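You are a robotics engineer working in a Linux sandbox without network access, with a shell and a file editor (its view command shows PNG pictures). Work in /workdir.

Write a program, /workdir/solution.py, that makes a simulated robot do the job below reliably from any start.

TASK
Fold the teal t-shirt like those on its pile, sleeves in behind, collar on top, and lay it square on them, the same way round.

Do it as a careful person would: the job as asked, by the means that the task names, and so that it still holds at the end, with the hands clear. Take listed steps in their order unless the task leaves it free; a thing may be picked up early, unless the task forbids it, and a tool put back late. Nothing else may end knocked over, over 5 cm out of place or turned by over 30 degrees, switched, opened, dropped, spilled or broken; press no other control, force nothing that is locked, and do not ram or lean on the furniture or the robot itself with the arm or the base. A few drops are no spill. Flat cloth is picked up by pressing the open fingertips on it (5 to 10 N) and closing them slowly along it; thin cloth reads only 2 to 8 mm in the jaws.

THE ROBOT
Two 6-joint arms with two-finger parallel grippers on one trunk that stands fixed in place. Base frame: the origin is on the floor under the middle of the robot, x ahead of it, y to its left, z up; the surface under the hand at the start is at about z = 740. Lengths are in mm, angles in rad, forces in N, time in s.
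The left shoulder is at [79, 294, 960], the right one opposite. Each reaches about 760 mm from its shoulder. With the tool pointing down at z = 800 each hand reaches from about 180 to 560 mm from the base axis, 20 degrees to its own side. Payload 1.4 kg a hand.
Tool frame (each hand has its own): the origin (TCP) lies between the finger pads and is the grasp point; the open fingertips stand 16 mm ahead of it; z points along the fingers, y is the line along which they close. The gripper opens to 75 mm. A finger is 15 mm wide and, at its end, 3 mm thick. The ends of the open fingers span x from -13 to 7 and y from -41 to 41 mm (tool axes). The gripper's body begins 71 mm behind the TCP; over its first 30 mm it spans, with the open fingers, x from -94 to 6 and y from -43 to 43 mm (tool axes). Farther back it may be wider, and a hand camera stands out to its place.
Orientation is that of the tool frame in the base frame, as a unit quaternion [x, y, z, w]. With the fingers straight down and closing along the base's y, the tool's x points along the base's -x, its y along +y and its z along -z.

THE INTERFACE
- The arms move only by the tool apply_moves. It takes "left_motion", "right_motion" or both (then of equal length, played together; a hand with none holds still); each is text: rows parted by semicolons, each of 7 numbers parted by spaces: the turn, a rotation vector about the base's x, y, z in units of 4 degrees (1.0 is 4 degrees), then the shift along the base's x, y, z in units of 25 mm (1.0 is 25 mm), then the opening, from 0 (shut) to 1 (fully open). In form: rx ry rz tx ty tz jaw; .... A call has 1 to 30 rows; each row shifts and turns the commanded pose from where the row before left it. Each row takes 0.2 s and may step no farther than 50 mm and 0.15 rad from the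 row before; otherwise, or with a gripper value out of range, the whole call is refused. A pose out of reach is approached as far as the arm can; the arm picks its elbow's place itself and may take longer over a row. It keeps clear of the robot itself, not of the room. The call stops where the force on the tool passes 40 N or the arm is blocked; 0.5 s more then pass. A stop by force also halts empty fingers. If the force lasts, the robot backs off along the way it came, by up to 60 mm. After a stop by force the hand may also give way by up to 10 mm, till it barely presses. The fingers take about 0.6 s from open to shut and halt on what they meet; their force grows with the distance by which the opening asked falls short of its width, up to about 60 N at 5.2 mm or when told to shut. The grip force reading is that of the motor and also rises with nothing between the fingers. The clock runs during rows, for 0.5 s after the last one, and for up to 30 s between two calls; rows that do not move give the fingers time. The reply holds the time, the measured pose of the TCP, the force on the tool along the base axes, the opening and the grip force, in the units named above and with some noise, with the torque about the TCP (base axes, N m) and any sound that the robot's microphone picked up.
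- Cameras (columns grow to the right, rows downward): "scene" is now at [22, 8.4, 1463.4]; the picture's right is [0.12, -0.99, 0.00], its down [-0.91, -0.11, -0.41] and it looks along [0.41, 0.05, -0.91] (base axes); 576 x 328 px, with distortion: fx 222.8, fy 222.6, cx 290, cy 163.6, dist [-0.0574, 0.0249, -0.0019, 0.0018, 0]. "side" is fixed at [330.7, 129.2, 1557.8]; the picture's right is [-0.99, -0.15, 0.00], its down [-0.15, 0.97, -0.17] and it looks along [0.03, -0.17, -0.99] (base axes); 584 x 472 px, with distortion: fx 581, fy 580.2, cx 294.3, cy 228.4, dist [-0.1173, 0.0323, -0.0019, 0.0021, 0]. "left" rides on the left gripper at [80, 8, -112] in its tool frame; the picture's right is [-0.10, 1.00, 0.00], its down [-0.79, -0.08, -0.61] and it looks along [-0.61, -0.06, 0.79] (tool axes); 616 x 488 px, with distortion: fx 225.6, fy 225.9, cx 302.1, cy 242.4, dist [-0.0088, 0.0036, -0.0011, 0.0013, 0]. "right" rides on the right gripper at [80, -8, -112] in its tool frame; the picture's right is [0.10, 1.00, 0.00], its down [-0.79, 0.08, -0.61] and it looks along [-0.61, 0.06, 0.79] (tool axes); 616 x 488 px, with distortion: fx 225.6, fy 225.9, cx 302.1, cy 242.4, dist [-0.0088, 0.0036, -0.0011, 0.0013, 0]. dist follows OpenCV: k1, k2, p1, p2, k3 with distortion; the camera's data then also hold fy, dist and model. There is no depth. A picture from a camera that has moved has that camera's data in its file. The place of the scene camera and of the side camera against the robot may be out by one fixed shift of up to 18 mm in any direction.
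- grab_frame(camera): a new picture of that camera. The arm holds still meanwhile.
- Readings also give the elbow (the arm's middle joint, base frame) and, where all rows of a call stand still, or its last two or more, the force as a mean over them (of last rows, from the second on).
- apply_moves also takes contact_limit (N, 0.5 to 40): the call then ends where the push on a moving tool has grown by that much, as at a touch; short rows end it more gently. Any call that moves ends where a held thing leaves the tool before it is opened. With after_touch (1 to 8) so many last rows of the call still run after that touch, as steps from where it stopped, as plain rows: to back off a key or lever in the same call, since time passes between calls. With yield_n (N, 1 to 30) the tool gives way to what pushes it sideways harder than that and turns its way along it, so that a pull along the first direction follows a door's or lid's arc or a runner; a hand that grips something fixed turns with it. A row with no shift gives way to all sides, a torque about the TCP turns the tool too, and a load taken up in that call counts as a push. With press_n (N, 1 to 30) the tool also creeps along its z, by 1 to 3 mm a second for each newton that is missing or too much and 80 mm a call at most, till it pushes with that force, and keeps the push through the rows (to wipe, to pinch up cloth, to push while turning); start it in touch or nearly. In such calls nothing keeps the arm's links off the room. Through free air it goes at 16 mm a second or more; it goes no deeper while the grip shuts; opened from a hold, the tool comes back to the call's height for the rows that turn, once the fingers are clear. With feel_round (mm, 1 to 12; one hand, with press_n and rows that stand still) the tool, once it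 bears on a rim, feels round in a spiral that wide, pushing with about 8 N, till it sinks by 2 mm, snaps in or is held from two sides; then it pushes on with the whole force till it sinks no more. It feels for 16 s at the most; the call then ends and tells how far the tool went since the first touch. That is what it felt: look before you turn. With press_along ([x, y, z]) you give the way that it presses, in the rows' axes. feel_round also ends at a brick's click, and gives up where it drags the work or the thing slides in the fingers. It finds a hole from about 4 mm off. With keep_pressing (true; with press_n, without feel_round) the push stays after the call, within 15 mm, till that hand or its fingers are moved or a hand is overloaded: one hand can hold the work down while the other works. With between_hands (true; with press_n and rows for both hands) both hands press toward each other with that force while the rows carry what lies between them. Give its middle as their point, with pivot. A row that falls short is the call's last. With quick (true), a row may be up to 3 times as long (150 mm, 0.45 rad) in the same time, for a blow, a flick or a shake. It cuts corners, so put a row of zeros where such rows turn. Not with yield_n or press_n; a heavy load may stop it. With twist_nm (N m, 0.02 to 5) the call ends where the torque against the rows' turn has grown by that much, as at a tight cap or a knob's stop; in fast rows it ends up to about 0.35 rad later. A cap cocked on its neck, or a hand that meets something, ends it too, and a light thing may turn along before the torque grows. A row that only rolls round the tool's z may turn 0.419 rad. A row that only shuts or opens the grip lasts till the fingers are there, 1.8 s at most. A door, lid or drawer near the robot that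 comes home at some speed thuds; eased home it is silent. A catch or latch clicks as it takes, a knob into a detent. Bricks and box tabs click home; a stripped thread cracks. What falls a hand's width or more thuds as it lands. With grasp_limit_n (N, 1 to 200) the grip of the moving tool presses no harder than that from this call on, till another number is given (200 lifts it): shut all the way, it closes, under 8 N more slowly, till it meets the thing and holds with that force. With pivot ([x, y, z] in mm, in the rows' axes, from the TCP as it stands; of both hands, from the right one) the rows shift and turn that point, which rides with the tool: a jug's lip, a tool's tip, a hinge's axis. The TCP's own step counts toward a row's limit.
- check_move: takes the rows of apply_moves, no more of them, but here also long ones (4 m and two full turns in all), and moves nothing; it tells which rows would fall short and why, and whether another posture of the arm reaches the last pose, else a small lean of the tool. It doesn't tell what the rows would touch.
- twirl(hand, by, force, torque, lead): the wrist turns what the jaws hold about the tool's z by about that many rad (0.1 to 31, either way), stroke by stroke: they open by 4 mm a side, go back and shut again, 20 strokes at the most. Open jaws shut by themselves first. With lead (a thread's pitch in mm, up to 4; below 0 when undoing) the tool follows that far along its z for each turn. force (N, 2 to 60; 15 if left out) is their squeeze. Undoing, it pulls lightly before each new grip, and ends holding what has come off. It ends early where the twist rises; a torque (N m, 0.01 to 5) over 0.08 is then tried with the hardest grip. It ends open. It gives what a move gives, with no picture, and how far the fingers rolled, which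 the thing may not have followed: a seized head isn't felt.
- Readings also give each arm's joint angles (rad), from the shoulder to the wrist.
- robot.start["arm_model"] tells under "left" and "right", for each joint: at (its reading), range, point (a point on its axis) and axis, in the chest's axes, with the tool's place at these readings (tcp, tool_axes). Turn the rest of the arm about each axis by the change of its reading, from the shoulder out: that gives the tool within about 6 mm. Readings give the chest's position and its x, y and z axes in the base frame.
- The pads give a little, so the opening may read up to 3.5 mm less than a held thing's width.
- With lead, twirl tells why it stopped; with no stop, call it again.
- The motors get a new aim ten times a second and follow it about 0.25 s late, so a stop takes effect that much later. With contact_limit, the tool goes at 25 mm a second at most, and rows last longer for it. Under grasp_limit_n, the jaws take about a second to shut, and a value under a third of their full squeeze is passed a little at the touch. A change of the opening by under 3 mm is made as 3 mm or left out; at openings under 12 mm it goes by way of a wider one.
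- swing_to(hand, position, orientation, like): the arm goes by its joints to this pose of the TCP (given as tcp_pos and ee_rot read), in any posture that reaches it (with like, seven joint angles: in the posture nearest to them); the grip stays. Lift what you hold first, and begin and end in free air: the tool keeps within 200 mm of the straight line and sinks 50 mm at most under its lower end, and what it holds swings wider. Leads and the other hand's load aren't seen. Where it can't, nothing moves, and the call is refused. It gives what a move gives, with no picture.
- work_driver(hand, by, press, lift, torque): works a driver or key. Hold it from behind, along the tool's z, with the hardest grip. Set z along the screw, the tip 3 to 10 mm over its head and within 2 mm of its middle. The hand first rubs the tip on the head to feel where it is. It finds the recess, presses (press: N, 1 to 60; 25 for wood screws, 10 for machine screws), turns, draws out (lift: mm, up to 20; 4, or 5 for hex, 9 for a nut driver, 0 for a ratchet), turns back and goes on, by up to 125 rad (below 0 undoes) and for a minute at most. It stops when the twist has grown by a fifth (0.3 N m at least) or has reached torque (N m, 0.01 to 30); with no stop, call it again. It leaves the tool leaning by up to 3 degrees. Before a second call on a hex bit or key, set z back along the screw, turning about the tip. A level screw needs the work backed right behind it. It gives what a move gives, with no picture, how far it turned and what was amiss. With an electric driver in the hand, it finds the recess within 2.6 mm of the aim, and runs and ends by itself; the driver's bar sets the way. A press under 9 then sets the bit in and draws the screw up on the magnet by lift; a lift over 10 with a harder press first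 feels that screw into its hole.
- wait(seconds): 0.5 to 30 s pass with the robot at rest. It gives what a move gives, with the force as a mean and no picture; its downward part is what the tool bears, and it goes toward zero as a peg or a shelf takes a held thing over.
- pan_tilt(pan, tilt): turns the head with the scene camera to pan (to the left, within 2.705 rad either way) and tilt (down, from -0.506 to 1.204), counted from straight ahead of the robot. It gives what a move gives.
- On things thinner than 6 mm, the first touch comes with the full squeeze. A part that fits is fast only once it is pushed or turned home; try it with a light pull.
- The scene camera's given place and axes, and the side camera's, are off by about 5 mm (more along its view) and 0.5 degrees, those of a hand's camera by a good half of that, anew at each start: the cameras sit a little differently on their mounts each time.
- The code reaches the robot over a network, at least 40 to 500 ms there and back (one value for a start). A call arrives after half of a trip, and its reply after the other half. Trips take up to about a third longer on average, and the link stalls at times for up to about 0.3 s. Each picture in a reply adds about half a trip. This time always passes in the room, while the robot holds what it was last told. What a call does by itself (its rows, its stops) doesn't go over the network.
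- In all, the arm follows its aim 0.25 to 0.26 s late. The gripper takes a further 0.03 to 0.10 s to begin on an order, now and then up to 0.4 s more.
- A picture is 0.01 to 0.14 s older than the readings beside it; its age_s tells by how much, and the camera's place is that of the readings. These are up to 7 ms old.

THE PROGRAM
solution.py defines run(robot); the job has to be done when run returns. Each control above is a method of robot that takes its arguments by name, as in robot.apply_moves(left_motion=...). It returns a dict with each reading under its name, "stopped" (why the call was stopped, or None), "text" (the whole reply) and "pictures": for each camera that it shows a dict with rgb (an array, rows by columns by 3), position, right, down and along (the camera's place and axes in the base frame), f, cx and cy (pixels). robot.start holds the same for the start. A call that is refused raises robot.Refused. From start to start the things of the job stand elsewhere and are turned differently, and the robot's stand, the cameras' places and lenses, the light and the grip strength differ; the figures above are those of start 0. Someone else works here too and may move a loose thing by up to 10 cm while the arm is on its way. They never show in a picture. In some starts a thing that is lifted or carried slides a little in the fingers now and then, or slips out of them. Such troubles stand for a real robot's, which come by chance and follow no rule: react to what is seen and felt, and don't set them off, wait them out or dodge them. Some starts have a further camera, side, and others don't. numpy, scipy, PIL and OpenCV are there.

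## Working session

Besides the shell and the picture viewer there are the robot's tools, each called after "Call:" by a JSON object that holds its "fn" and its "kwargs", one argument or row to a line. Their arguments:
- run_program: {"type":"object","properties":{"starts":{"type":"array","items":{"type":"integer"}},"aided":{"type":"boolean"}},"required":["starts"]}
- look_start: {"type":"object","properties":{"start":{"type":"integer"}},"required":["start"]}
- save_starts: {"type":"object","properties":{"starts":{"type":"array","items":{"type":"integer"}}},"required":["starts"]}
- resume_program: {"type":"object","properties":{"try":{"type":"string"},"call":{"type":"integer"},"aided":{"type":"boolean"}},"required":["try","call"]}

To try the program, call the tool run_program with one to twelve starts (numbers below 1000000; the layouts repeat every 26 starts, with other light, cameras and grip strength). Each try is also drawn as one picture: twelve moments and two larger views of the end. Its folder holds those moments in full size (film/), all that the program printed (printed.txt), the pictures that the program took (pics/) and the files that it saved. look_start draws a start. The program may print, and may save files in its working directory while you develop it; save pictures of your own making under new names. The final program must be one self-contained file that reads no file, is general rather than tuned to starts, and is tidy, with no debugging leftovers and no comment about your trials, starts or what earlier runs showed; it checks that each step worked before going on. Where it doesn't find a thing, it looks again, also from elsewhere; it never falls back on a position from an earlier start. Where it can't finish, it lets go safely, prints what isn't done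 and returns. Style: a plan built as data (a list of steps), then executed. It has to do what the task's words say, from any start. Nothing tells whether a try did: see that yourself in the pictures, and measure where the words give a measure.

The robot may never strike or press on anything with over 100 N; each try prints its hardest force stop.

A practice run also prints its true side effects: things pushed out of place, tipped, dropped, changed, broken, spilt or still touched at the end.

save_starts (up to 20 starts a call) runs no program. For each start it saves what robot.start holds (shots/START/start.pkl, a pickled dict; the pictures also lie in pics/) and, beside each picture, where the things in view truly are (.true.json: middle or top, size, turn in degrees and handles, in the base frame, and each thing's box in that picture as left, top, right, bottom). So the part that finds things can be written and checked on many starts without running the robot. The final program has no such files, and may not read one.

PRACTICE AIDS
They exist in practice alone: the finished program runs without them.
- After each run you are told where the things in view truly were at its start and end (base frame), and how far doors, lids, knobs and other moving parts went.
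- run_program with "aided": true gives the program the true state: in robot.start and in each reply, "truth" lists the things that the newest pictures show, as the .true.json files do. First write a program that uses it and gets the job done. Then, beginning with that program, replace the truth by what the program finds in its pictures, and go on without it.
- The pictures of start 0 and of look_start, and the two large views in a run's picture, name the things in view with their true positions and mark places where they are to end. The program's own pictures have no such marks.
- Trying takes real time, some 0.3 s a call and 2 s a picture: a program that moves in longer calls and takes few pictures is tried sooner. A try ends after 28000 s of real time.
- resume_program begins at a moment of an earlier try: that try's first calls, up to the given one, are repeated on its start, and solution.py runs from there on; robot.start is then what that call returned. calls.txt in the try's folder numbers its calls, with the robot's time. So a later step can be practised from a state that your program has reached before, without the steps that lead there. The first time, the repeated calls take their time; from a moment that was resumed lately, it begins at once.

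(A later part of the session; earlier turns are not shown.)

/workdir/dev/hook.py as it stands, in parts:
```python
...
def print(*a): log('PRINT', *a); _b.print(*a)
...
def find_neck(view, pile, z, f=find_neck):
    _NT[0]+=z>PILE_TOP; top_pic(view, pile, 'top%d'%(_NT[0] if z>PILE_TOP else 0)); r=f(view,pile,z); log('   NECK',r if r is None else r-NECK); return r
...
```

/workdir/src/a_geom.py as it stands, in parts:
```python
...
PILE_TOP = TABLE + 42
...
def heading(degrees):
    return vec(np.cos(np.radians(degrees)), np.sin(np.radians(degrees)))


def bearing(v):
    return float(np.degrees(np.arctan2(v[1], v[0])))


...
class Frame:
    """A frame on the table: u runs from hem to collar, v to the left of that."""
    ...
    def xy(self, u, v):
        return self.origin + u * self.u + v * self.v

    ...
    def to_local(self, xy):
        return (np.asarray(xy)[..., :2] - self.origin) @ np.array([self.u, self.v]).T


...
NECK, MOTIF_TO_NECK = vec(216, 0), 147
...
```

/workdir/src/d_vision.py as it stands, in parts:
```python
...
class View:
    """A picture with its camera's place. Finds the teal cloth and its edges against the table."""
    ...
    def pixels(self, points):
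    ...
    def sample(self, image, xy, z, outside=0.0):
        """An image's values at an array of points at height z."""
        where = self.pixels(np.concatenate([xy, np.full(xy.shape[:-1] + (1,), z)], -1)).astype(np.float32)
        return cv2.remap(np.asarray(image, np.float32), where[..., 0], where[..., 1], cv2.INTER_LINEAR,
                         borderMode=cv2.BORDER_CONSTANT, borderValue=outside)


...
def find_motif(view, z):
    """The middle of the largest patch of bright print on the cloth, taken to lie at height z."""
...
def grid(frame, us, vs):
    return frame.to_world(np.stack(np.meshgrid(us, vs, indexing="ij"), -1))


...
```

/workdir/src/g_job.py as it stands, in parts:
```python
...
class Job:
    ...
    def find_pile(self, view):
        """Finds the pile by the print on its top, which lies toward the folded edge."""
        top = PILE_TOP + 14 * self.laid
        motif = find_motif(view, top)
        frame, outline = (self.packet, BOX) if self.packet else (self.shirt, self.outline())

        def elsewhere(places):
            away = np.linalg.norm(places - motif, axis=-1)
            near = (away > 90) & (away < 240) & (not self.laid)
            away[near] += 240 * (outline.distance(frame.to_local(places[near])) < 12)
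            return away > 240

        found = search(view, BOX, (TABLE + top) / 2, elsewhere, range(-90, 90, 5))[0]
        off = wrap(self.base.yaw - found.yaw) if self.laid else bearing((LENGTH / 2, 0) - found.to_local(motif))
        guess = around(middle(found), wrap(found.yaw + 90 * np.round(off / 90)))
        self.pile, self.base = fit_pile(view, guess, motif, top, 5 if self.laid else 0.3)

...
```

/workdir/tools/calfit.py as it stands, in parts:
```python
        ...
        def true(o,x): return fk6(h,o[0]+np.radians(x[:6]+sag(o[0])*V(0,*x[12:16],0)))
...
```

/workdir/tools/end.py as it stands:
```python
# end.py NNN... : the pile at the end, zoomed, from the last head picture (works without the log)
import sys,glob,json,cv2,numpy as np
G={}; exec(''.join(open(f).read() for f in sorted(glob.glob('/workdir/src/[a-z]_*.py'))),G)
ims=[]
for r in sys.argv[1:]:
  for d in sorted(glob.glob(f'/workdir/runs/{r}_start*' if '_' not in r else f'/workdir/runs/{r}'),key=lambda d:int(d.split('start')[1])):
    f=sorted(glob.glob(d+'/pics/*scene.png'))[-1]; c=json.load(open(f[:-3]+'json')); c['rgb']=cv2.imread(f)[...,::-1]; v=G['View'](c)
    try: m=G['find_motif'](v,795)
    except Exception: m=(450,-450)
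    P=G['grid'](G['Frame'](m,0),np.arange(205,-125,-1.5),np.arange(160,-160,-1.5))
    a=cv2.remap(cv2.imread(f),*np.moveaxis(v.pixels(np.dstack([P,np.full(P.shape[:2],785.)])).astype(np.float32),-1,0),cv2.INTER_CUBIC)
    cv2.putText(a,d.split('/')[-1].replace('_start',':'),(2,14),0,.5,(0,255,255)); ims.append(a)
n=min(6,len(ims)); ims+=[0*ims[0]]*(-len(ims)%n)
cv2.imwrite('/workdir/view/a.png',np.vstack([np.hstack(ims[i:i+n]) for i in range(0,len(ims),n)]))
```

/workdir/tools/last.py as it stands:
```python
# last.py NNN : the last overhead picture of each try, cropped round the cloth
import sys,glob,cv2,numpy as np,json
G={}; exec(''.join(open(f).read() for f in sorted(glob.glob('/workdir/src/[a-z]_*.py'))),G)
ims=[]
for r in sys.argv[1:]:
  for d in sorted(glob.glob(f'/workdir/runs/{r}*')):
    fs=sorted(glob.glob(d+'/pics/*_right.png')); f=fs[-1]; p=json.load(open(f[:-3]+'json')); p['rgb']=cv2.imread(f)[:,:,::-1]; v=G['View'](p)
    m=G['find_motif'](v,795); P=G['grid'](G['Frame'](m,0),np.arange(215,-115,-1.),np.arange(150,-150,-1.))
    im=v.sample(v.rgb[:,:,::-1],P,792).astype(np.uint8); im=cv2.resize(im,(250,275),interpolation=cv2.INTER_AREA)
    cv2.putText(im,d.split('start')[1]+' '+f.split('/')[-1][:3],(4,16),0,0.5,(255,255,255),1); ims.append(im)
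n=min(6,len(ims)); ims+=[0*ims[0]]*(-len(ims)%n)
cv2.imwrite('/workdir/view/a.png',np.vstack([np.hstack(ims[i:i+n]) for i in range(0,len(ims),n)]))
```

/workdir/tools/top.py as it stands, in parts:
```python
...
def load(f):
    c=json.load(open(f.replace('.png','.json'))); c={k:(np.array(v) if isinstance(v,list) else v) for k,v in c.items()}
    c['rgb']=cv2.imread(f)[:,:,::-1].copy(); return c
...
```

Call:
{"fn": "run_program", "kwargs": {
  "starts": [520,521,522,523,524,525,526,527,528,529,530,531]
}}

```text
start 520: the program ran to its end; ended at 491 s after 219 calls; force stops 0; side effects: none; picture: runs/060_start520/film.png
truly, at the start (base frame, mm): teal t-shirt middle [473.0, 32.0, 742.0], its own corners (two of the hem, then the upper outer ends) [[245.0, -138.0, 742.0], [239.0, 195.0, 742.0], [584.0, 286.0, 743.0], [592.0, -218.0, 743.0]], the middle of its top edge [676.0, 36.0, 742.0], 100% lying open; folded teal t-shirt middle [546.0, -398.0, 771.0], turned -121.0 degrees; folded teal t-shirt middle [554.0, -395.0, 750.0], turned -124.0 degrees
truly, at the end (base frame, mm): teal t-shirt middle [569.0, -381.0, 796.0], its own corners (two of the hem, then the upper outer ends) [[629.0, -428.0, 792.0], [609.0, -449.0, 800.0], [626.0, -375.0, 802.0], [566.0, -447.0, 802.0]], the middle of its top edge [640.0, -461.0, 795.0], 26% lying open

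start 521: the program ran to its end; ended at 350 s after 166 calls; force stops 0; side effects: none; picture: runs/060_start521/film.png
truly, at the start (base frame, mm): teal t-shirt middle [485.0, -4.0, 742.0], its own corners (two of the hem, then the upper outer ends) [[277.0, -199.0, 742.0], [234.0, 131.0, 742.0], [567.0, 261.0, 743.0], [631.0, -240.0, 743.0]], the middle of its top edge [686.0, 22.0, 742.0], 100% lying open; folded teal t-shirt middle [403.0, -489.0, 771.0], turned -59.0 degrees; folded teal t-shirt middle [408.0, -484.0, 750.0], turned -62.0 degrees
truly, at the end (base frame, mm): teal t-shirt middle [374.0, -484.0, 793.0], its own corners (two of the hem, then the upper outer ends) [[462.0, -414.0, 787.0], [463.0, -520.0, 799.0], [404.0, -428.0, 797.0], [420.0, -514.0, 792.0]], the middle of its top edge [485.0, -459.0, 783.0], 29% lying open; folded teal t-shirt middle [394.0, -491.0, 771.0], turned -78.0 degrees; folded teal t-shirt middle [400.0, -480.0, 750.0], turned -80.0 degrees

start 522: the program ran to its end; ended at 410 s after 187 calls; force stops 0; side effects: none; picture: runs/060_start522/film.png
truly, at the start (base frame, mm): teal t-shirt middle [517.0, -72.0, 742.0], its own corners (two of the hem, then the upper outer ends) [[370.0, -317.0, 742.0], [238.0, -12.0, 742.0], [522.0, 205.0, 743.0], [722.0, -259.0, 743.0]], the middle of its top edge [703.0, 8.0, 742.0], 100% lying open; folded teal t-shirt middle [441.0, -503.0, 771.0], turned -70.0 degrees; folded teal t-shirt middle [450.0, -494.0, 750.0], turned -72.0 degrees
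truly, at the end (base frame, mm): teal t-shirt middle [429.0, -498.0, 795.0], its own corners (two of the hem, then the upper outer ends) [[504.0, -455.0, 795.0], [512.0, -531.0, 795.0], [465.0, -446.0, 805.0], [480.0, -529.0, 795.0]], the middle of its top edge [541.0, -466.0, 783.0], 29% lying open; folded teal t-shirt middle [444.0, -501.0, 771.0], turned -79.0 degrees; folded teal t-shirt middle [453.0, -492.0, 750.0], turned -80.0 degrees

start 523: the program ran to its end; ended at 359 s after 164 calls; force stops 0; side effects: none; picture: runs/060_start523/film.png
truly, at the start (base frame, mm): teal t-shirt middle [425.0, -92.0, 742.0], its own corners (two of the hem, then the upper outer ends) [[214.0, -284.0, 742.0], [176.0, 47.0, 742.0], [511.0, 171.0, 743.0], [568.0, -330.0, 743.0]], the middle of its top edge [627.0, -69.0, 742.0], 100% lying open; folded teal t-shirt middle [382.0, -457.0, 771.0], turned -67.0 degrees; folded teal t-shirt middle [390.0, -450.0, 750.0], turned -69.0 degrees
truly, at the end (base frame, mm): teal t-shirt middle [377.0, -461.0, 797.0], its own corners (two of the hem, then the upper outer ends) [[448.0, -411.0, 788.0], [448.0, -462.0, 797.0], [407.0, -399.0, 806.0], [439.0, -506.0, 797.0]], the middle of its top edge [481.0, -430.0, 783.0], 26% lying open; folded teal t-shirt middle [399.0, -455.0, 771.0], turned -73.0 degrees; folded teal t-shirt middle [406.0, -451.0, 750.0], turned -73.0 degrees

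start 524: the program ran to its end; ended at 336 s after 170 calls; force stops 0; side effects: none; picture: runs/060_start524/film.png
truly, at the start (base frame, mm): teal t-shirt middle [508.0, -12.0, 742.0], its own corners (two of the hem, then the upper outer ends) [[314.0, -221.0, 742.0], [248.0, 105.0, 742.0], [570.0, 258.0, 743.0], [671.0, -236.0, 743.0]], the middle of its top edge [707.0, 29.0, 742.0], 100% lying open; folded teal t-shirt middle [352.0, -499.0, 771.0], turned -88.0 degrees; folded teal t-shirt middle [362.0, -494.0, 750.0], turned -91.0 degrees
truly, at the end (base frame, mm): teal t-shirt middle [347.0, -497.0, 794.0], its own corners (two of the hem, then the upper outer ends) [[451.0, -475.0, 785.0], [431.0, -554.0, 797.0], [380.0, -464.0, 796.0], [382.0, -545.0, 798.0]], the middle of its top edge [463.0, -501.0, 783.0], 29% lying open; folded teal t-shirt middle [358.0, -498.0, 771.0], turned -93.0 degrees; folded teal t-shirt middle [367.0, -501.0, 750.0], turned -93.0 degrees
fold the left side in: the cloth has slipped from the fingers

start 525: the program ran to its end; ended at 405 s after 199 calls; force stops 0; side effects: none; picture: runs/060_start525/film.png
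truly, at the start (base frame, mm): teal t-shirt middle [459.0, -104.0, 742.0], its own corners (two of the hem, then the upper outer ends) [[221.0, -261.0, 742.0], [235.0, 72.0, 742.0], [585.0, 143.0, 743.0], [563.0, -361.0, 743.0]], the middle of its top edge [662.0, -113.0, 742.0], 100% lying open; folded teal t-shirt middle [457.0, -447.0, 771.0], turned -104.0 degrees; folded teal t-shirt middle [466.0, -447.0, 750.0], turned -106.0 degrees
truly, at the end (base frame, mm): teal t-shirt middle [453.0, -448.0, 794.0], its own corners (two of the hem, then the upper outer ends) [[534.0, -407.0, 793.0], [508.0, -516.0, 787.0], [510.0, -419.0, 808.0], [491.0, -502.0, 791.0]], the middle of its top edge [566.0, -481.0, 783.0], 29% lying open; folded teal t-shirt middle [467.0, -446.0, 771.0], turned -105.0 degrees; folded teal t-shirt middle [476.0, -452.0, 750.0], turned -106.0 degrees

start 526: the program ran to its end; ended at 356 s after 167 calls; force stops 0; side effects: none; picture: runs/060_start526/film.png
truly, at the start (base frame, mm): teal t-shirt middle [426.0, 129.0, 742.0], its own corners (two of the hem, then the upper outer ends) [[173.0, -2.0, 742.0], [221.0, 328.0, 742.0], [576.0, 362.0, 743.0], [503.0, -137.0, 743.0]], the middle of its top edge [627.0, 100.0, 742.0], 100% lying open; folded teal t-shirt middle [424.0, -302.0, 771.0], turned -109.0 degrees; folded teal t-shirt middle [434.0, -300.0, 750.0], turned -112.0 degrees
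truly, at the end (base frame, mm): teal t-shirt middle [421.0, -295.0, 794.0], its own corners (two of the hem, then the upper outer ends) [[519.0, -303.0, 785.0], [478.0, -358.0, 796.0], [477.0, -267.0, 803.0], [436.0, -354.0, 804.0]], the middle of its top edge [531.0, -342.0, 783.0], 29% lying open; folded teal t-shirt middle [430.0, -305.0, 771.0], turned -114.0 degrees; folded teal t-shirt middle [438.0, -305.0, 750.0], turned -115.0 degrees

start 527: the program ran to its end; ended at 378 s after 197 calls; force stops 0; side effects: none; picture: runs/060_start527/film.png
truly, at the start (base frame, mm): teal t-shirt middle [519.0, 104.0, 742.0], its own corners (two of the hem, then the upper outer ends) [[294.0, -70.0, 742.0], [282.0, 263.0, 742.0], [625.0, 361.0, 743.0], [643.0, -144.0, 743.0]], the middle of its top edge [722.0, 112.0, 742.0], 100% lying open
truly, at the end (base frame, mm): teal t-shirt middle [484.0, -423.0, 796.0], its own corners (two of the hem, then the upper outer ends) [[575.0, -394.0, 790.0], [538.0, -479.0, 797.0], [532.0, -372.0, 804.0], [520.0, -482.0, 796.0]], the middle of its top edge [599.0, -443.0, 783.0], 28% lying open; folded teal t-shirt middle [504.0, -428.0, 771.0], turned -101.0 degrees; folded teal t-shirt middle [511.0, -434.0, 750.0], turned -104.0 degrees

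start 528: the program ran to its end; ended at 297 s after 153 calls; force stops 0; side effects: none; picture: runs/060_start528/film.png
truly, at the start (base frame, mm): teal t-shirt middle [499.0, 13.0, 742.0], its own corners (two of the hem, then the upper outer ends) [[260.0, -142.0, 742.0], [276.0, 190.0, 742.0], [626.0, 259.0, 743.0], [601.0, -245.0, 743.0]], the middle of its top edge [702.0, 3.0, 742.0], 100% lying open; folded teal t-shirt middle [456.0, -390.0, 771.0], turned -67.0 degrees; folded teal t-shirt middle [464.0, -382.0, 750.0], turned -70.0 degrees
truly, at the end (base frame, mm): teal t-shirt middle [452.0, -398.0, 798.0], its own corners (two of the hem, then the upper outer ends) [[539.0, -356.0, 787.0], [514.0, -391.0, 792.0], [488.0, -356.0, 804.0], [503.0, -440.0, 799.0]], the middle of its top edge [555.0, -376.0, 783.0], 26% lying open; folded teal t-shirt middle [460.0, -396.0, 771.0], turned -79.0 degrees; folded teal t-shirt middle [469.0, -389.0, 750.0], turned -79.0 degrees

start 529: the program ran to its end; ended at 321 s after 169 calls; force stops 0; side effects: none; picture: runs/060_start529/film.png
truly, at the start (base frame, mm): teal t-shirt middle [490.0, 33.0, 742.0], its own corners (two of the hem, then the upper outer ends) [[253.0, -126.0, 742.0], [264.0, 206.0, 742.0], [613.0, 281.0, 743.0], [597.0, -223.0, 743.0]], the middle of its top edge [693.0, 26.0, 742.0], 100% lying open; folded teal t-shirt middle [423.0, -407.0, 771.0], turned -117.0 degrees; folded teal t-shirt middle [432.0, -403.0, 750.0], turned -119.0 degrees
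truly, at the end (base frame, mm): teal t-shirt middle [422.0, -392.0, 796.0], its own corners (two of the hem, then the upper outer ends) [[522.0, -385.0, 789.0], [480.0, -471.0, 789.0], [482.0, -365.0, 803.0], [437.0, -464.0, 801.0]], the middle of its top edge [519.0, -441.0, 783.0], 27% lying open; folded teal t-shirt middle [427.0, -402.0, 771.0], turned -122.0 degrees; folded teal t-shirt middle [433.0, -402.0, 750.0], turned -122.0 degrees
turn the right hem corner in: the cloth has slipped from the fingers

start 530: the program ran to its end; ended at 365 s after 187 calls; force stops 0; side effects: none; picture: runs/060_start530/film.png
truly, at the start (base frame, mm): teal t-shirt middle [442.0, -105.0, 742.0], its own corners (two of the hem, then the upper outer ends) [[221.0, -286.0, 742.0], [201.0, 46.0, 742.0], [541.0, 153.0, 743.0], [572.0, -350.0, 743.0]], the middle of its top edge [645.0, -93.0, 742.0], 100% lying open
truly, at the end (base frame, mm): teal t-shirt middle [493.0, -475.0, 793.0], its own corners (two of the hem, then the upper outer ends) [[590.0, -433.0, 790.0], [543.0, -542.0, 796.0], [552.0, -444.0, 793.0], [528.0, -524.0, 799.0]], the middle of its top edge [611.0, -506.0, 783.0], 30% lying open; folded teal t-shirt middle [506.0, -468.0, 771.0], turned -99.0 degrees; folded teal t-shirt middle [514.0, -478.0, 750.0], turned -101.0 degrees
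turn the left hem corner in: the cloth has slipped from the fingers

start 531: the program ran to its end; ended at 360 s after 197 calls; force stops 0; side effects: none; picture: runs/060_start531/film.png
truly, at the start (base frame, mm): teal t-shirt middle [472.0, 37.0, 742.0], its own corners (two of the hem, then the upper outer ends) [[230.0, -113.0, 742.0], [253.0, 219.0, 742.0], [604.0, 281.0, 743.0], [569.0, -223.0, 743.0]], the middle of its top edge [674.0, 23.0, 742.0], 100% lying open
truly, at the end (base frame, mm): teal t-shirt middle [318.0, -500.0, 795.0], its own corners (two of the hem, then the upper outer ends) [[420.0, -487.0, 787.0], [372.0, -530.0, 798.0], [366.0, -452.0, 797.0], [343.0, -554.0, 803.0]], the middle of its top edge [429.0, -514.0, 783.0], 27% lying open; folded teal t-shirt middle [332.0, -501.0, 771.0], turned -93.0 degrees; folded teal t-shirt middle [338.0, -504.0, 750.0], turned -93.0 degrees
```

```bash
cd /workdir && cp solution.py keep_060.py && python3 tools/last.py 060 && cp view/a.png view/b.png && python3 tools/end.py 060
```

```text
(no output)
```

View /workdir/view/b.png

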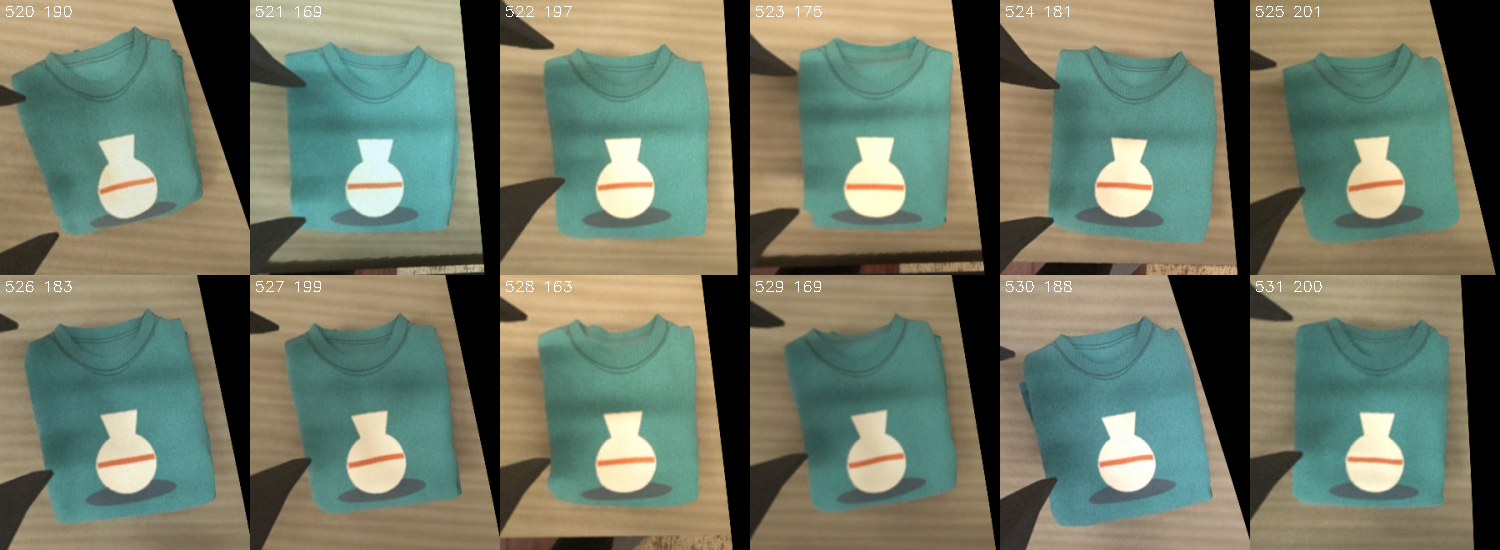

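View /workdir/view/a.png

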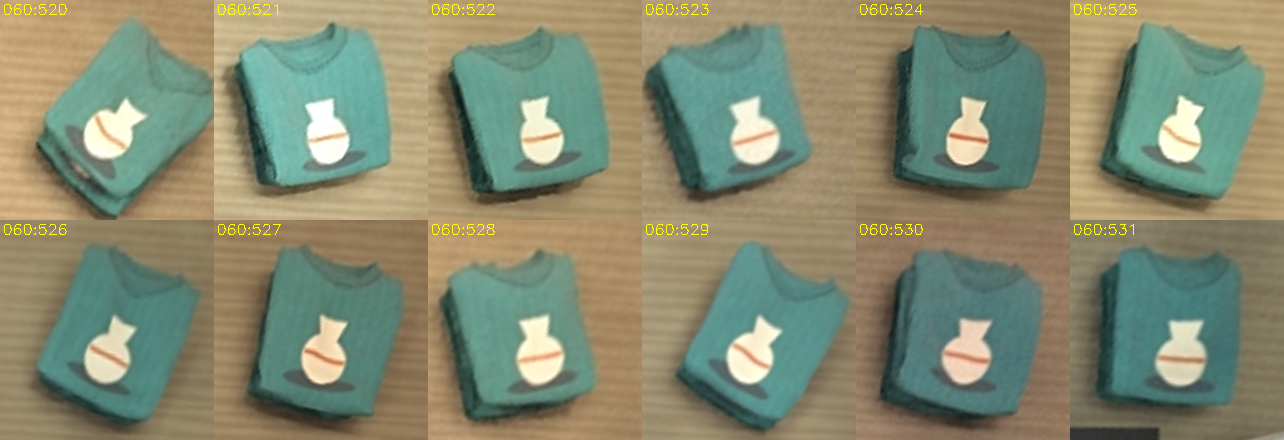

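```bash
cd /workdir && cat tools/edges.py tools/laye.py; grep -n -E "^(LENGTH|WIDTH|NECK|BOX|MOTIF_TO_NECK|PILE_TOP)|LENGTH, " src/*.py; ls runs/060_start523 runs/060_start523/pics | head -30; python3 -c "
import json,glob
f=sorted(glob.glob('shots/*/pics/*scene*.true.json')+glob.glob('shots/*/*scene*.true.json'))[3]; print(open(f).read()[:1500])"
```

```text
import sys,glob,numpy as np
R=[]
for r in sys.argv[1:]:
  for d in sorted(glob.glob(f'/workdir/runs/{r}_*')):
    L=open(d+'/log.txt').read().split('\n')
    I=[i for i,l in enumerate(L[:-2]) if l.startswith('   truth {') and L[i+1].startswith('   truth pile') and L[i+2].startswith('   truth pile')]
    i=I[-1]; T=eval(L[i][9:])
    if T['neck'][2]<770: continue
    row=[]
    for P in L[i+1:i+3]:
        c=eval(P[14:P.index(']')+1]); a=np.radians(float(P.split()[-1])); M=np.array([[np.cos(a),np.sin(a)],[-np.sin(a),np.cos(a)]])
        C=(np.array(T['corners'])[:,:2]-c[:2])@M.T
        row+=[C[:,0].min()+114.5,C[:,0].max()-114.5,C[:,1].max()-94.5,C[:,1].min()+94.5]
        if len(row)==4: row+=list(M@(np.array(T['neck'][:2])-c[:2])-(101.5,0))
    R.append(row); print(d[-12:].replace('start','').split('/')[-1],'upper: near far left right',np.round(row[:4]).astype(int),'neck',np.round(row[4:6]).astype(int),'lower',np.round(row[6:]).astype(int),'top',T['top_z']-782)
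print(np.mean(R,0).round(),np.std(R,0).round())
import sys,glob,re,pickle
exec(''.join(open(f).read() for f in sorted(glob.glob('/workdir/src/[a-z]_*.py'))))
R=[]
def rows(l):
    o={}
    for m in re.finditer(r'\|([lr])\d+ \[([^\]]*)\] e\[([^\]]*)\].*? w([\d.]+)',l): o[m[1]]=(np.array(m[2].split(),float),np.array(m[3].split(),float),float(m[4]))
    return o
for r in sys.argv[1:]:
  for d in sorted(glob.glob(f'/workdir/runs/{r}_*')):
    T=open(d+'/log.txt').read()
    if '== lay' not in T or d.endswith(('045_start15','050_start130')): continue
    pre,post=T.split('== lay'); post=post.split('\n== ')[0]
    S=eval([l for l in post.split('\n') if l.startswith('STATE')][0][6:]); pk=Frame(S['packet'][:2],S['packet'][2]); pl=Frame(S['pile'][:2],S['pile'][2])
    v=View(pickle.load(open(d+'/top1.pkl','rb'))); n=find_neck(v,pl,PILE_TOP+8)
    L=post.split('\n'); P=[rows(l) for l in L if ' pinch<' in l]; C=[rows(l) for l in L if ' carry<' in l]; B=[rows(l) for l in L if ' lay_on_pile<' in l and '|l' in l]
    if any(len(p)<2 for p in P): print(d[-8:],'retake'); continue
    op=[p for p in P if p['l'][2]>50][-1]; cl=P[-1]
    du=lambda p,f:(p['r'][1][:2]-p['l'][1][:2])@f
    R.append([n[1],du(op,-pk.u),du(cl,-pk.u),du(C[-1],pl.u),du(B[-1],pl.u),B[-1]['r'][1][2]-B[-1]['l'][1][2],B[-1]['l'][2]-B[-1]['r'][2]])
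    if len(sys.argv)<3: print(d[-8:],np.round(R[-1],1))
R=np.array(R); np.set_printoptions(precision=2,suppress=True,linewidth=200)
print(len(R),'cols: neck, du open, du shut, du beyond, du end, dz end, dw'); print('mean',R.mean(0),'std',R.std(0)); print('corr',np.corrcoef(R.T)[0])
for c in ([1],[1,3],[2,3],[1,3,6],[2,3,6],[2,4,6],[1,2,3,4,5,6]):
    A=np.c_[R[:,c],np.ones(len(R))]; k=np.linalg.lstsq(A,R[:,0],rcond=None)[0]; print(c,k,'resid',(R[:,0]-A@k).std().round(1))
src/a_geom.py:24:PILE_TOP = TABLE + 42
src/a_geom.py:113:LENGTH, WIDTH = 229.0, 189.0
src/a_geom.py:115:BOX = joined(*[[(0, WIDTH / 2), (LENGTH, WIDTH / 2)]] * 2)
src/a_geom.py:116:NECK, MOTIF_TO_NECK = vec(216, 0), 147
runs/060_start523:
calls.txt
film
film.png
pics
printed.txt
solution.py

runs/060_start523/pics:
000_left.json
000_left.png
000_right.json
000_right.png
000_scene.json
000_scene.png
000_side.json
000_side.png
003_scene.json
003_scene.png
005_left.json
005_left.png
006_right.json
006_right.png
009_left.json
009_left.png
010_right.json
010_right.png
013_left.json
013_left.png
014_right.json
{"time_s": 0.0, "things": [{"name": "teal t-shirt", "centre": [472.0, 37.0, 742.0], "corners": [[230.0, -113.0, 742.0], [569.0, -223.0, 743.0], [604.0, 281.0, 743.0], [253.0, 219.0, 742.0]], "top_z": 748.0, "own_corners": [[230.0, -113.0, 742.0], [253.0, 219.0, 742.0], [604.0, 281.0, 743.0], [569.0, -223.0, 743.0]], "lies_open": 1.0, "neck": [674.0, 23.0, 742.0], "box": [251, 76, 379, 193]}, {"name": "folded teal t-shirt", "centre": [325.0, -495.0, 771.0], "size": [189.0, 229.0, 21.0], "yaw": -72.0, "tilt": 0, "foot_top_z": [761.0, 782.0], "box": [433, 159, 488, 222]}, {"name": "folded teal t-shirt", "centre": [334.0, -484.0, 750.0], "size": [189.0, 229.0, 21.0], "yaw": -74.0, "tilt": 0, "foot_top_z": [738.0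, 762.0], "box": [429, 161, 465, 225]}]}
```

```bash
cd /workdir && cat > tools/neck.py <<'E'
# neck.py: rows "start  neck x y  middle x y  upper x y yaw  lower x y yaw" on stdin
import sys,numpy as np
for l in sys.stdin:
    s,*v=l.split(); v=np.array(v,float); o=s
    for c in (v[4:7],v[7:10]):
        a=np.radians(c[2]+90); M=np.array([[np.cos(a),np.sin(a)],[-np.sin(a),np.cos(a)]])
        o+='  neck %s mid %s'%((M@(v[:2]-c[:2])-(101.5,0)).round().astype(int),(M@(v[2:4]-c[:2])).round().astype(int))
    print(o)
E
python3 tools/neck.py <<'E'
521 485 -459 374 -484 394 -491 -78 400 -480 -80
522 541 -466 429 -498 444 -501 -79 453 -492 -80
523 481 -430 377 -461 399 -455 -73 406 -451 -73
524 463 -501 347 -497 358 -498 -93 367 -501 -93
525 566 -481 453 -448 467 -446 -105 476 -452 -106
526 531 -342 421 -295 430 -305 -114 438 -305 -115
527 599 -443 484 -423 504 -428 -101 511 -434 -104
528 555 -376 452 -398 460 -396 -79 469 -389 -79
529 519 -441 422 -392 427 -402 -122 433 -402 -122
530 611 -506 493 -475 506 -468 -99 514 -478 -101
531 429 -514 318 -500 332 -501 -93 338 -504 -93
E
python3 tools/edges.py 058 | tail -13; ls runs/060_start520/film; grep -c . runs/060_start520/calls.txt
```

```text
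521  neck [-6 12] mid [-18  11]  neck [-14   6] mid [-26   1]
522  neck [ 0 16] mid [-14   6]  neck [-10  10] mid [-25  -2]
523  neck [-16   0] mid [-23   1]  neck [-24  -2] mid [-31  -1]
524  neck [4 2] mid [-11   0]  neck [-6  5] mid [-20   3]
525  neck [ 3 -8] mid [-13  -6]  neck [-7 -3] mid [-23  -2]
526  neck [6 7] mid [-12   5]  neck [-2  6] mid [-20   2]
527  neck [-5  3] mid [-21   1]  neck [-14  13] mid [-29   4]
528  neck [-4  2] mid [-8  0]  neck [-15  -4] mid [-18  -6]
529  neck [-3 16] mid [-10   6]  neck [-8 12] mid [-15   3]
530  neck [  8 -21] mid [-12  -9]  neck [-1 -9] mid [-21  -1]
531  neck [-4 -8] mid [-14   0]  neck [-10  -5] mid [-20   3]
058_417 upper: near far left right [  2 -14  13  10] neck [3 7] lower [ -7 -21   7   1] top 31.0
058_419 upper: near far left right [-5 -8 -6 -1] neck [ 5 -6] lower [-13 -16  -9  -4] top 29.0
058_440 upper: near far left right [ 4  1 21 23] neck [11 17] lower [ -6 -15  18  20] top 38.0
058_443 upper: near far left right [ -4 -22   4  15] neck [-7  8] lower [-14 -29   0  11] top 34.0
058_445 upper: near far left right [ -8 -29   6   6] neck [-9  0] lower [-17 -36   4   1] top 31.0
058_446 upper: near far left right [  0 -12   9  17] neck [-1 10] lower [ -8 -20  15  22] top 37.0
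058_448 upper: near far left right [ -3 -11  -9   2] neck [ 4 -3] lower [-10 -21  -6   4] top 33.0
058_450 upper: near far left right [  2 -15  -6  -4] neck [  2 -11] lower [ -7 -24 -11  -9] top 34.0
058_451 upper: near far left right [ -1 -23   6   6] neck [-11   2] lower [-30 -23 -31 -53] top 35.0
058_453 upper: near far left right [ -4 -12   3   9] neck [ 3 -1] lower [-12 -22  -2   8] top 33.0
058_456 upper: near far left right [-2  0 19  7] neck [16 18] lower [ -9 -10   9   0] top 33.0
058_469 upper: near far left right [ -9 -25  17  19] neck [-11  13] lower [-17 -32   7   8] top 33.0
[ -2. -14.   7.   9.   0.   5. -12. -22.   0.   1.] [ 4.  9. 10.  8.  8.  9.  6.  7. 13. 18.]
00_0s.png
01_34s.png
02_80s.png
03_112s.png
04_159s.png
05_205s.png
06_269s.png
07_293s.png
08_345s.png
09_386s.png
10_448s.png
11_491s.png
219
```

View /workdir/runs/060_start520/film.png

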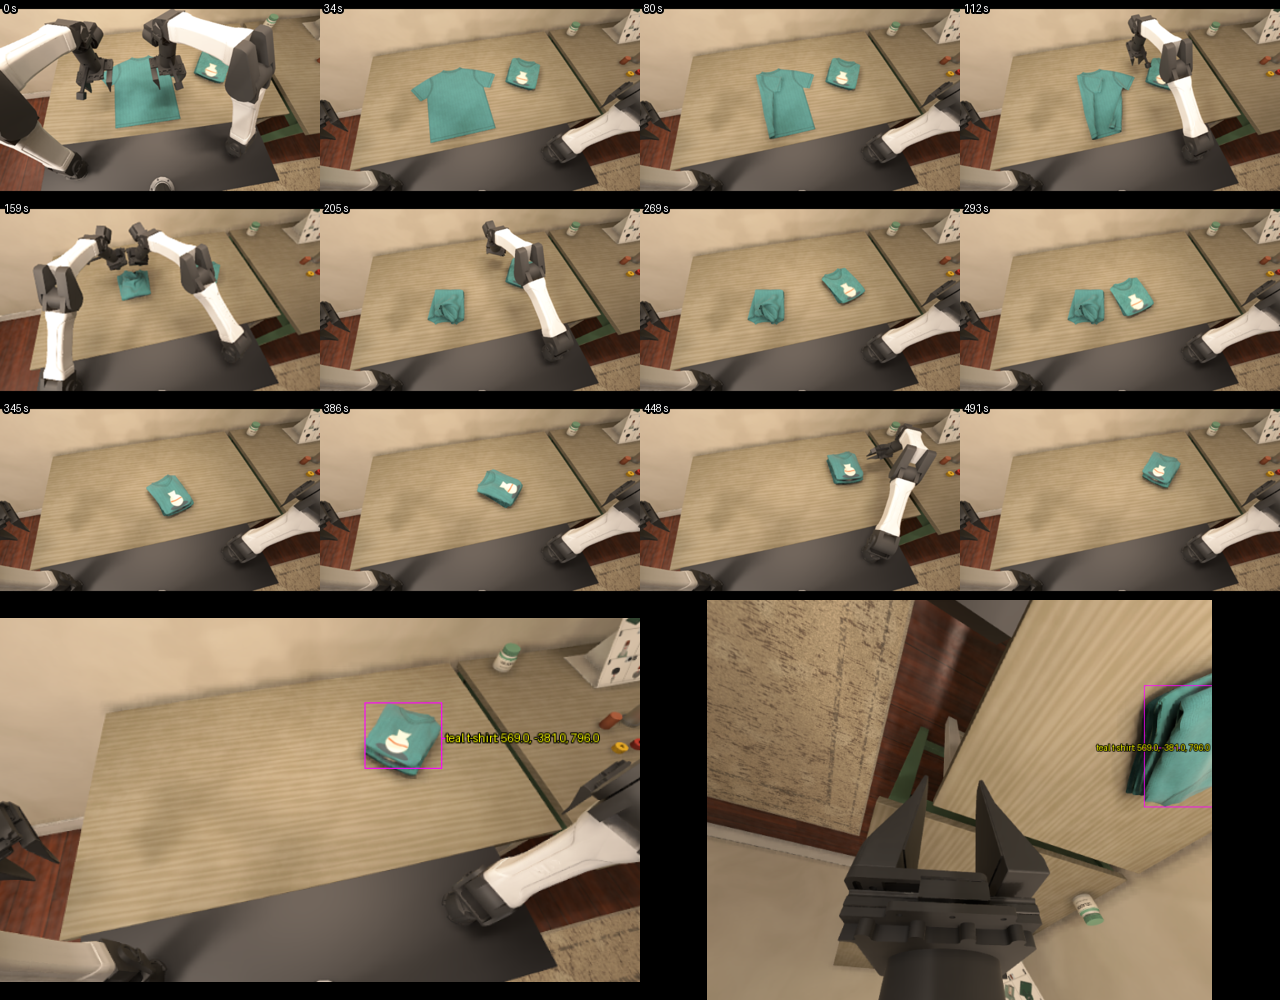

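```bash
cd /workdir && cat > tools/after.py <<'E'
# after.py RUN_DIR N: the last N head pictures, round the pile
import sys,glob,json,cv2,numpy as np
G={}; exec(''.join(open(f).read() for f in sorted(glob.glob('/workdir/src/[a-z]_*.py'))),G)
ims=[]
for f in sorted(glob.glob(sys.argv[1]+'/pics/*scene.png'))[-int(sys.argv[2])::int(sys.argv[3])]:
    c=json.load(open(f[:-3]+'json')); c['rgb']=cv2.imread(f)[...,::-1]; v=G['View'](c)
    try: m=G['find_motif'](v,795)
    except Exception: m=(450,-450)
    P=G['grid'](G['Frame'](m,0),np.arange(205,-145,-1.25),np.arange(160,-160,-1.25))
    a=cv2.remap(cv2.imread(f),*np.moveaxis(v.pixels(np.dstack([P,np.full(P.shape[:2],785.)])).astype(np.float32),-1,0),cv2.INTER_CUBIC)
    cv2.putText(a,f.split('/')[-1][:3]+' %d %d'%tuple(m),(2,14),0,.5,(0,255,255)); ims.append(a)
n=min(6,len(ims)); ims+=[0*ims[0]]*(-len(ims)%n)
cv2.imwrite('/workdir/view/a.png',np.vstack([np.hstack(ims[i:i+n]) for i in range(0,len(ims),n)]))
E
python3 tools/after.py runs/060_start520 11 2; tail -56 runs/060_start520/calls.txt | cut -c1-150 | head -12
```

```text
164 351.1 s apply_moves
165 351.4 s grab_frame
166 357.6 s apply_moves
167 357.9 s grab_frame
168 365.1 s apply_moves
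169 365.4 s grab_frame
170 367.7 s apply_moves
171 369.3 s apply_moves
172 370.9 s apply_moves
173 372.4 s apply_moves
174 377.5 s apply_moves
175 379.6 s apply_moves
```

View /workdir/view/a.png

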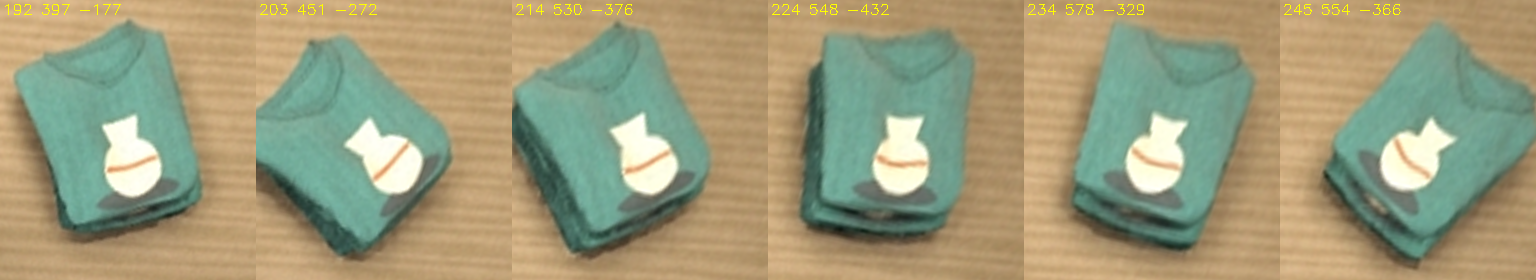

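```bash
cd /workdir && cat > tools/ba.py <<'E'
# ba.py NNN [start...]: overhead pictures before and after laying, in the frame of the pile's upper shirt (10 mm ticks, box = its outline)
import sys,glob,cv2,numpy as np,json
G={}; exec(''.join(open(f).read() for f in sorted(glob.glob('/workdir/src/[a-z]_*.py'))),G); globals().update({k:v for k,v in G.items() if k[0]!='_'})
ims=[]; pair=len(sys.argv)>2
def load(f):
    p=json.load(open(f[:-3]+'json')); p['rgb']=cv2.imread(f)[:,:,::-1]; return View(p)
for d in sorted(glob.glob(f'/workdir/runs/{sys.argv[1]}*')):
    s=d.split('start')[1]
    if pair and s not in sys.argv[2:]: continue
    V=[load(f) for f in sorted(glob.glob(d+'/pics/*_right.png'))]; V=[v for v in V[9:] if v.position[2]>1000 and v.position[1]<-60 and v.axes[2,2]<-0.8]
    a,b=V[0],V[-1]; m=find_motif(a,PILE_TOP); best=None
    fr=Frame(m-(69,0),0)
    for _ in range(3):
        n=None
        for y in (0,10,-10):
            n=find_neck(a,Frame(fr.origin,fr.yaw+y),PILE_TOP)
            if n is not None: n=Frame(fr.origin,fr.yaw+y).xy(*n); break
        if n is None: break
        yaw=bearing(n-m); fr=Frame(n-216*heading(yaw),yaw)
    nb=find_neck(b,fr,PILE_TOP+8); mb=fr.to_local(find_motif(b,PILE_TOP+22))
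    print(s,len(V),'neck',None if nb is None else (nb-NECK).round(),'motif',(mb-fr.to_local(m)).round())
    for v,z in ([(a,PILE_TOP)] if pair else [])+[(b,PILE_TOP+12)]:
        P=grid(fr,np.arange(270,-40,-1.),np.arange(135,-135,-1.)); im=np.ascontiguousarray(v.sample(v.rgb[:,:,::-1],P,z).astype(np.uint8))
        cv2.rectangle(im,(40,41),(230,270),(0,255,255),1); cv2.rectangle(im,(15,16),(255,295),(0,0,255),1); cv2.rectangle(im,(65,66),(205,245),(0,0,255),1)
        cv2.putText(im,s,(18,13),0,0.45,(255,255,255),1); ims.append(im if pair else cv2.resize(im,(230,264),interpolation=cv2.INTER_AREA))
n=min(6,len(ims)); ims+=[0*ims[0]]*(-len(ims)%n)
cv2.imwrite('/workdir/view/a.png',np.vstack([np.hstack(ims[i:i+n]) for i in range(0,len(ims),n)]))
E
python3 tools/ba.py 060
```

```text
520 2 neck [5. 5.] motif [1. 5.]
521 2 neck [-1.  8.] motif [-3.  7.]
522 2 neck [ 9. 14.] motif [6. 8.]
523 2 neck [-8. -1.] motif [-12.   1.]
524 2 neck [ 8. -1.] motif [8. 8.]
525 2 neck [  7. -12.] motif [ 5. -0.]
526 2 neck [15.  7.] motif [12.  7.]
527 2 neck [3. 5.] motif [-0. 10.]
528 2 neck [10. -6.] motif [ 4. -2.]
529 2 neck [ 7. 16.] motif [3. 7.]
530 2 neck [ 14. -19.] motif [13. -8.]
531 2 neck [ 5. -8.] motif [ 2. -2.]
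```

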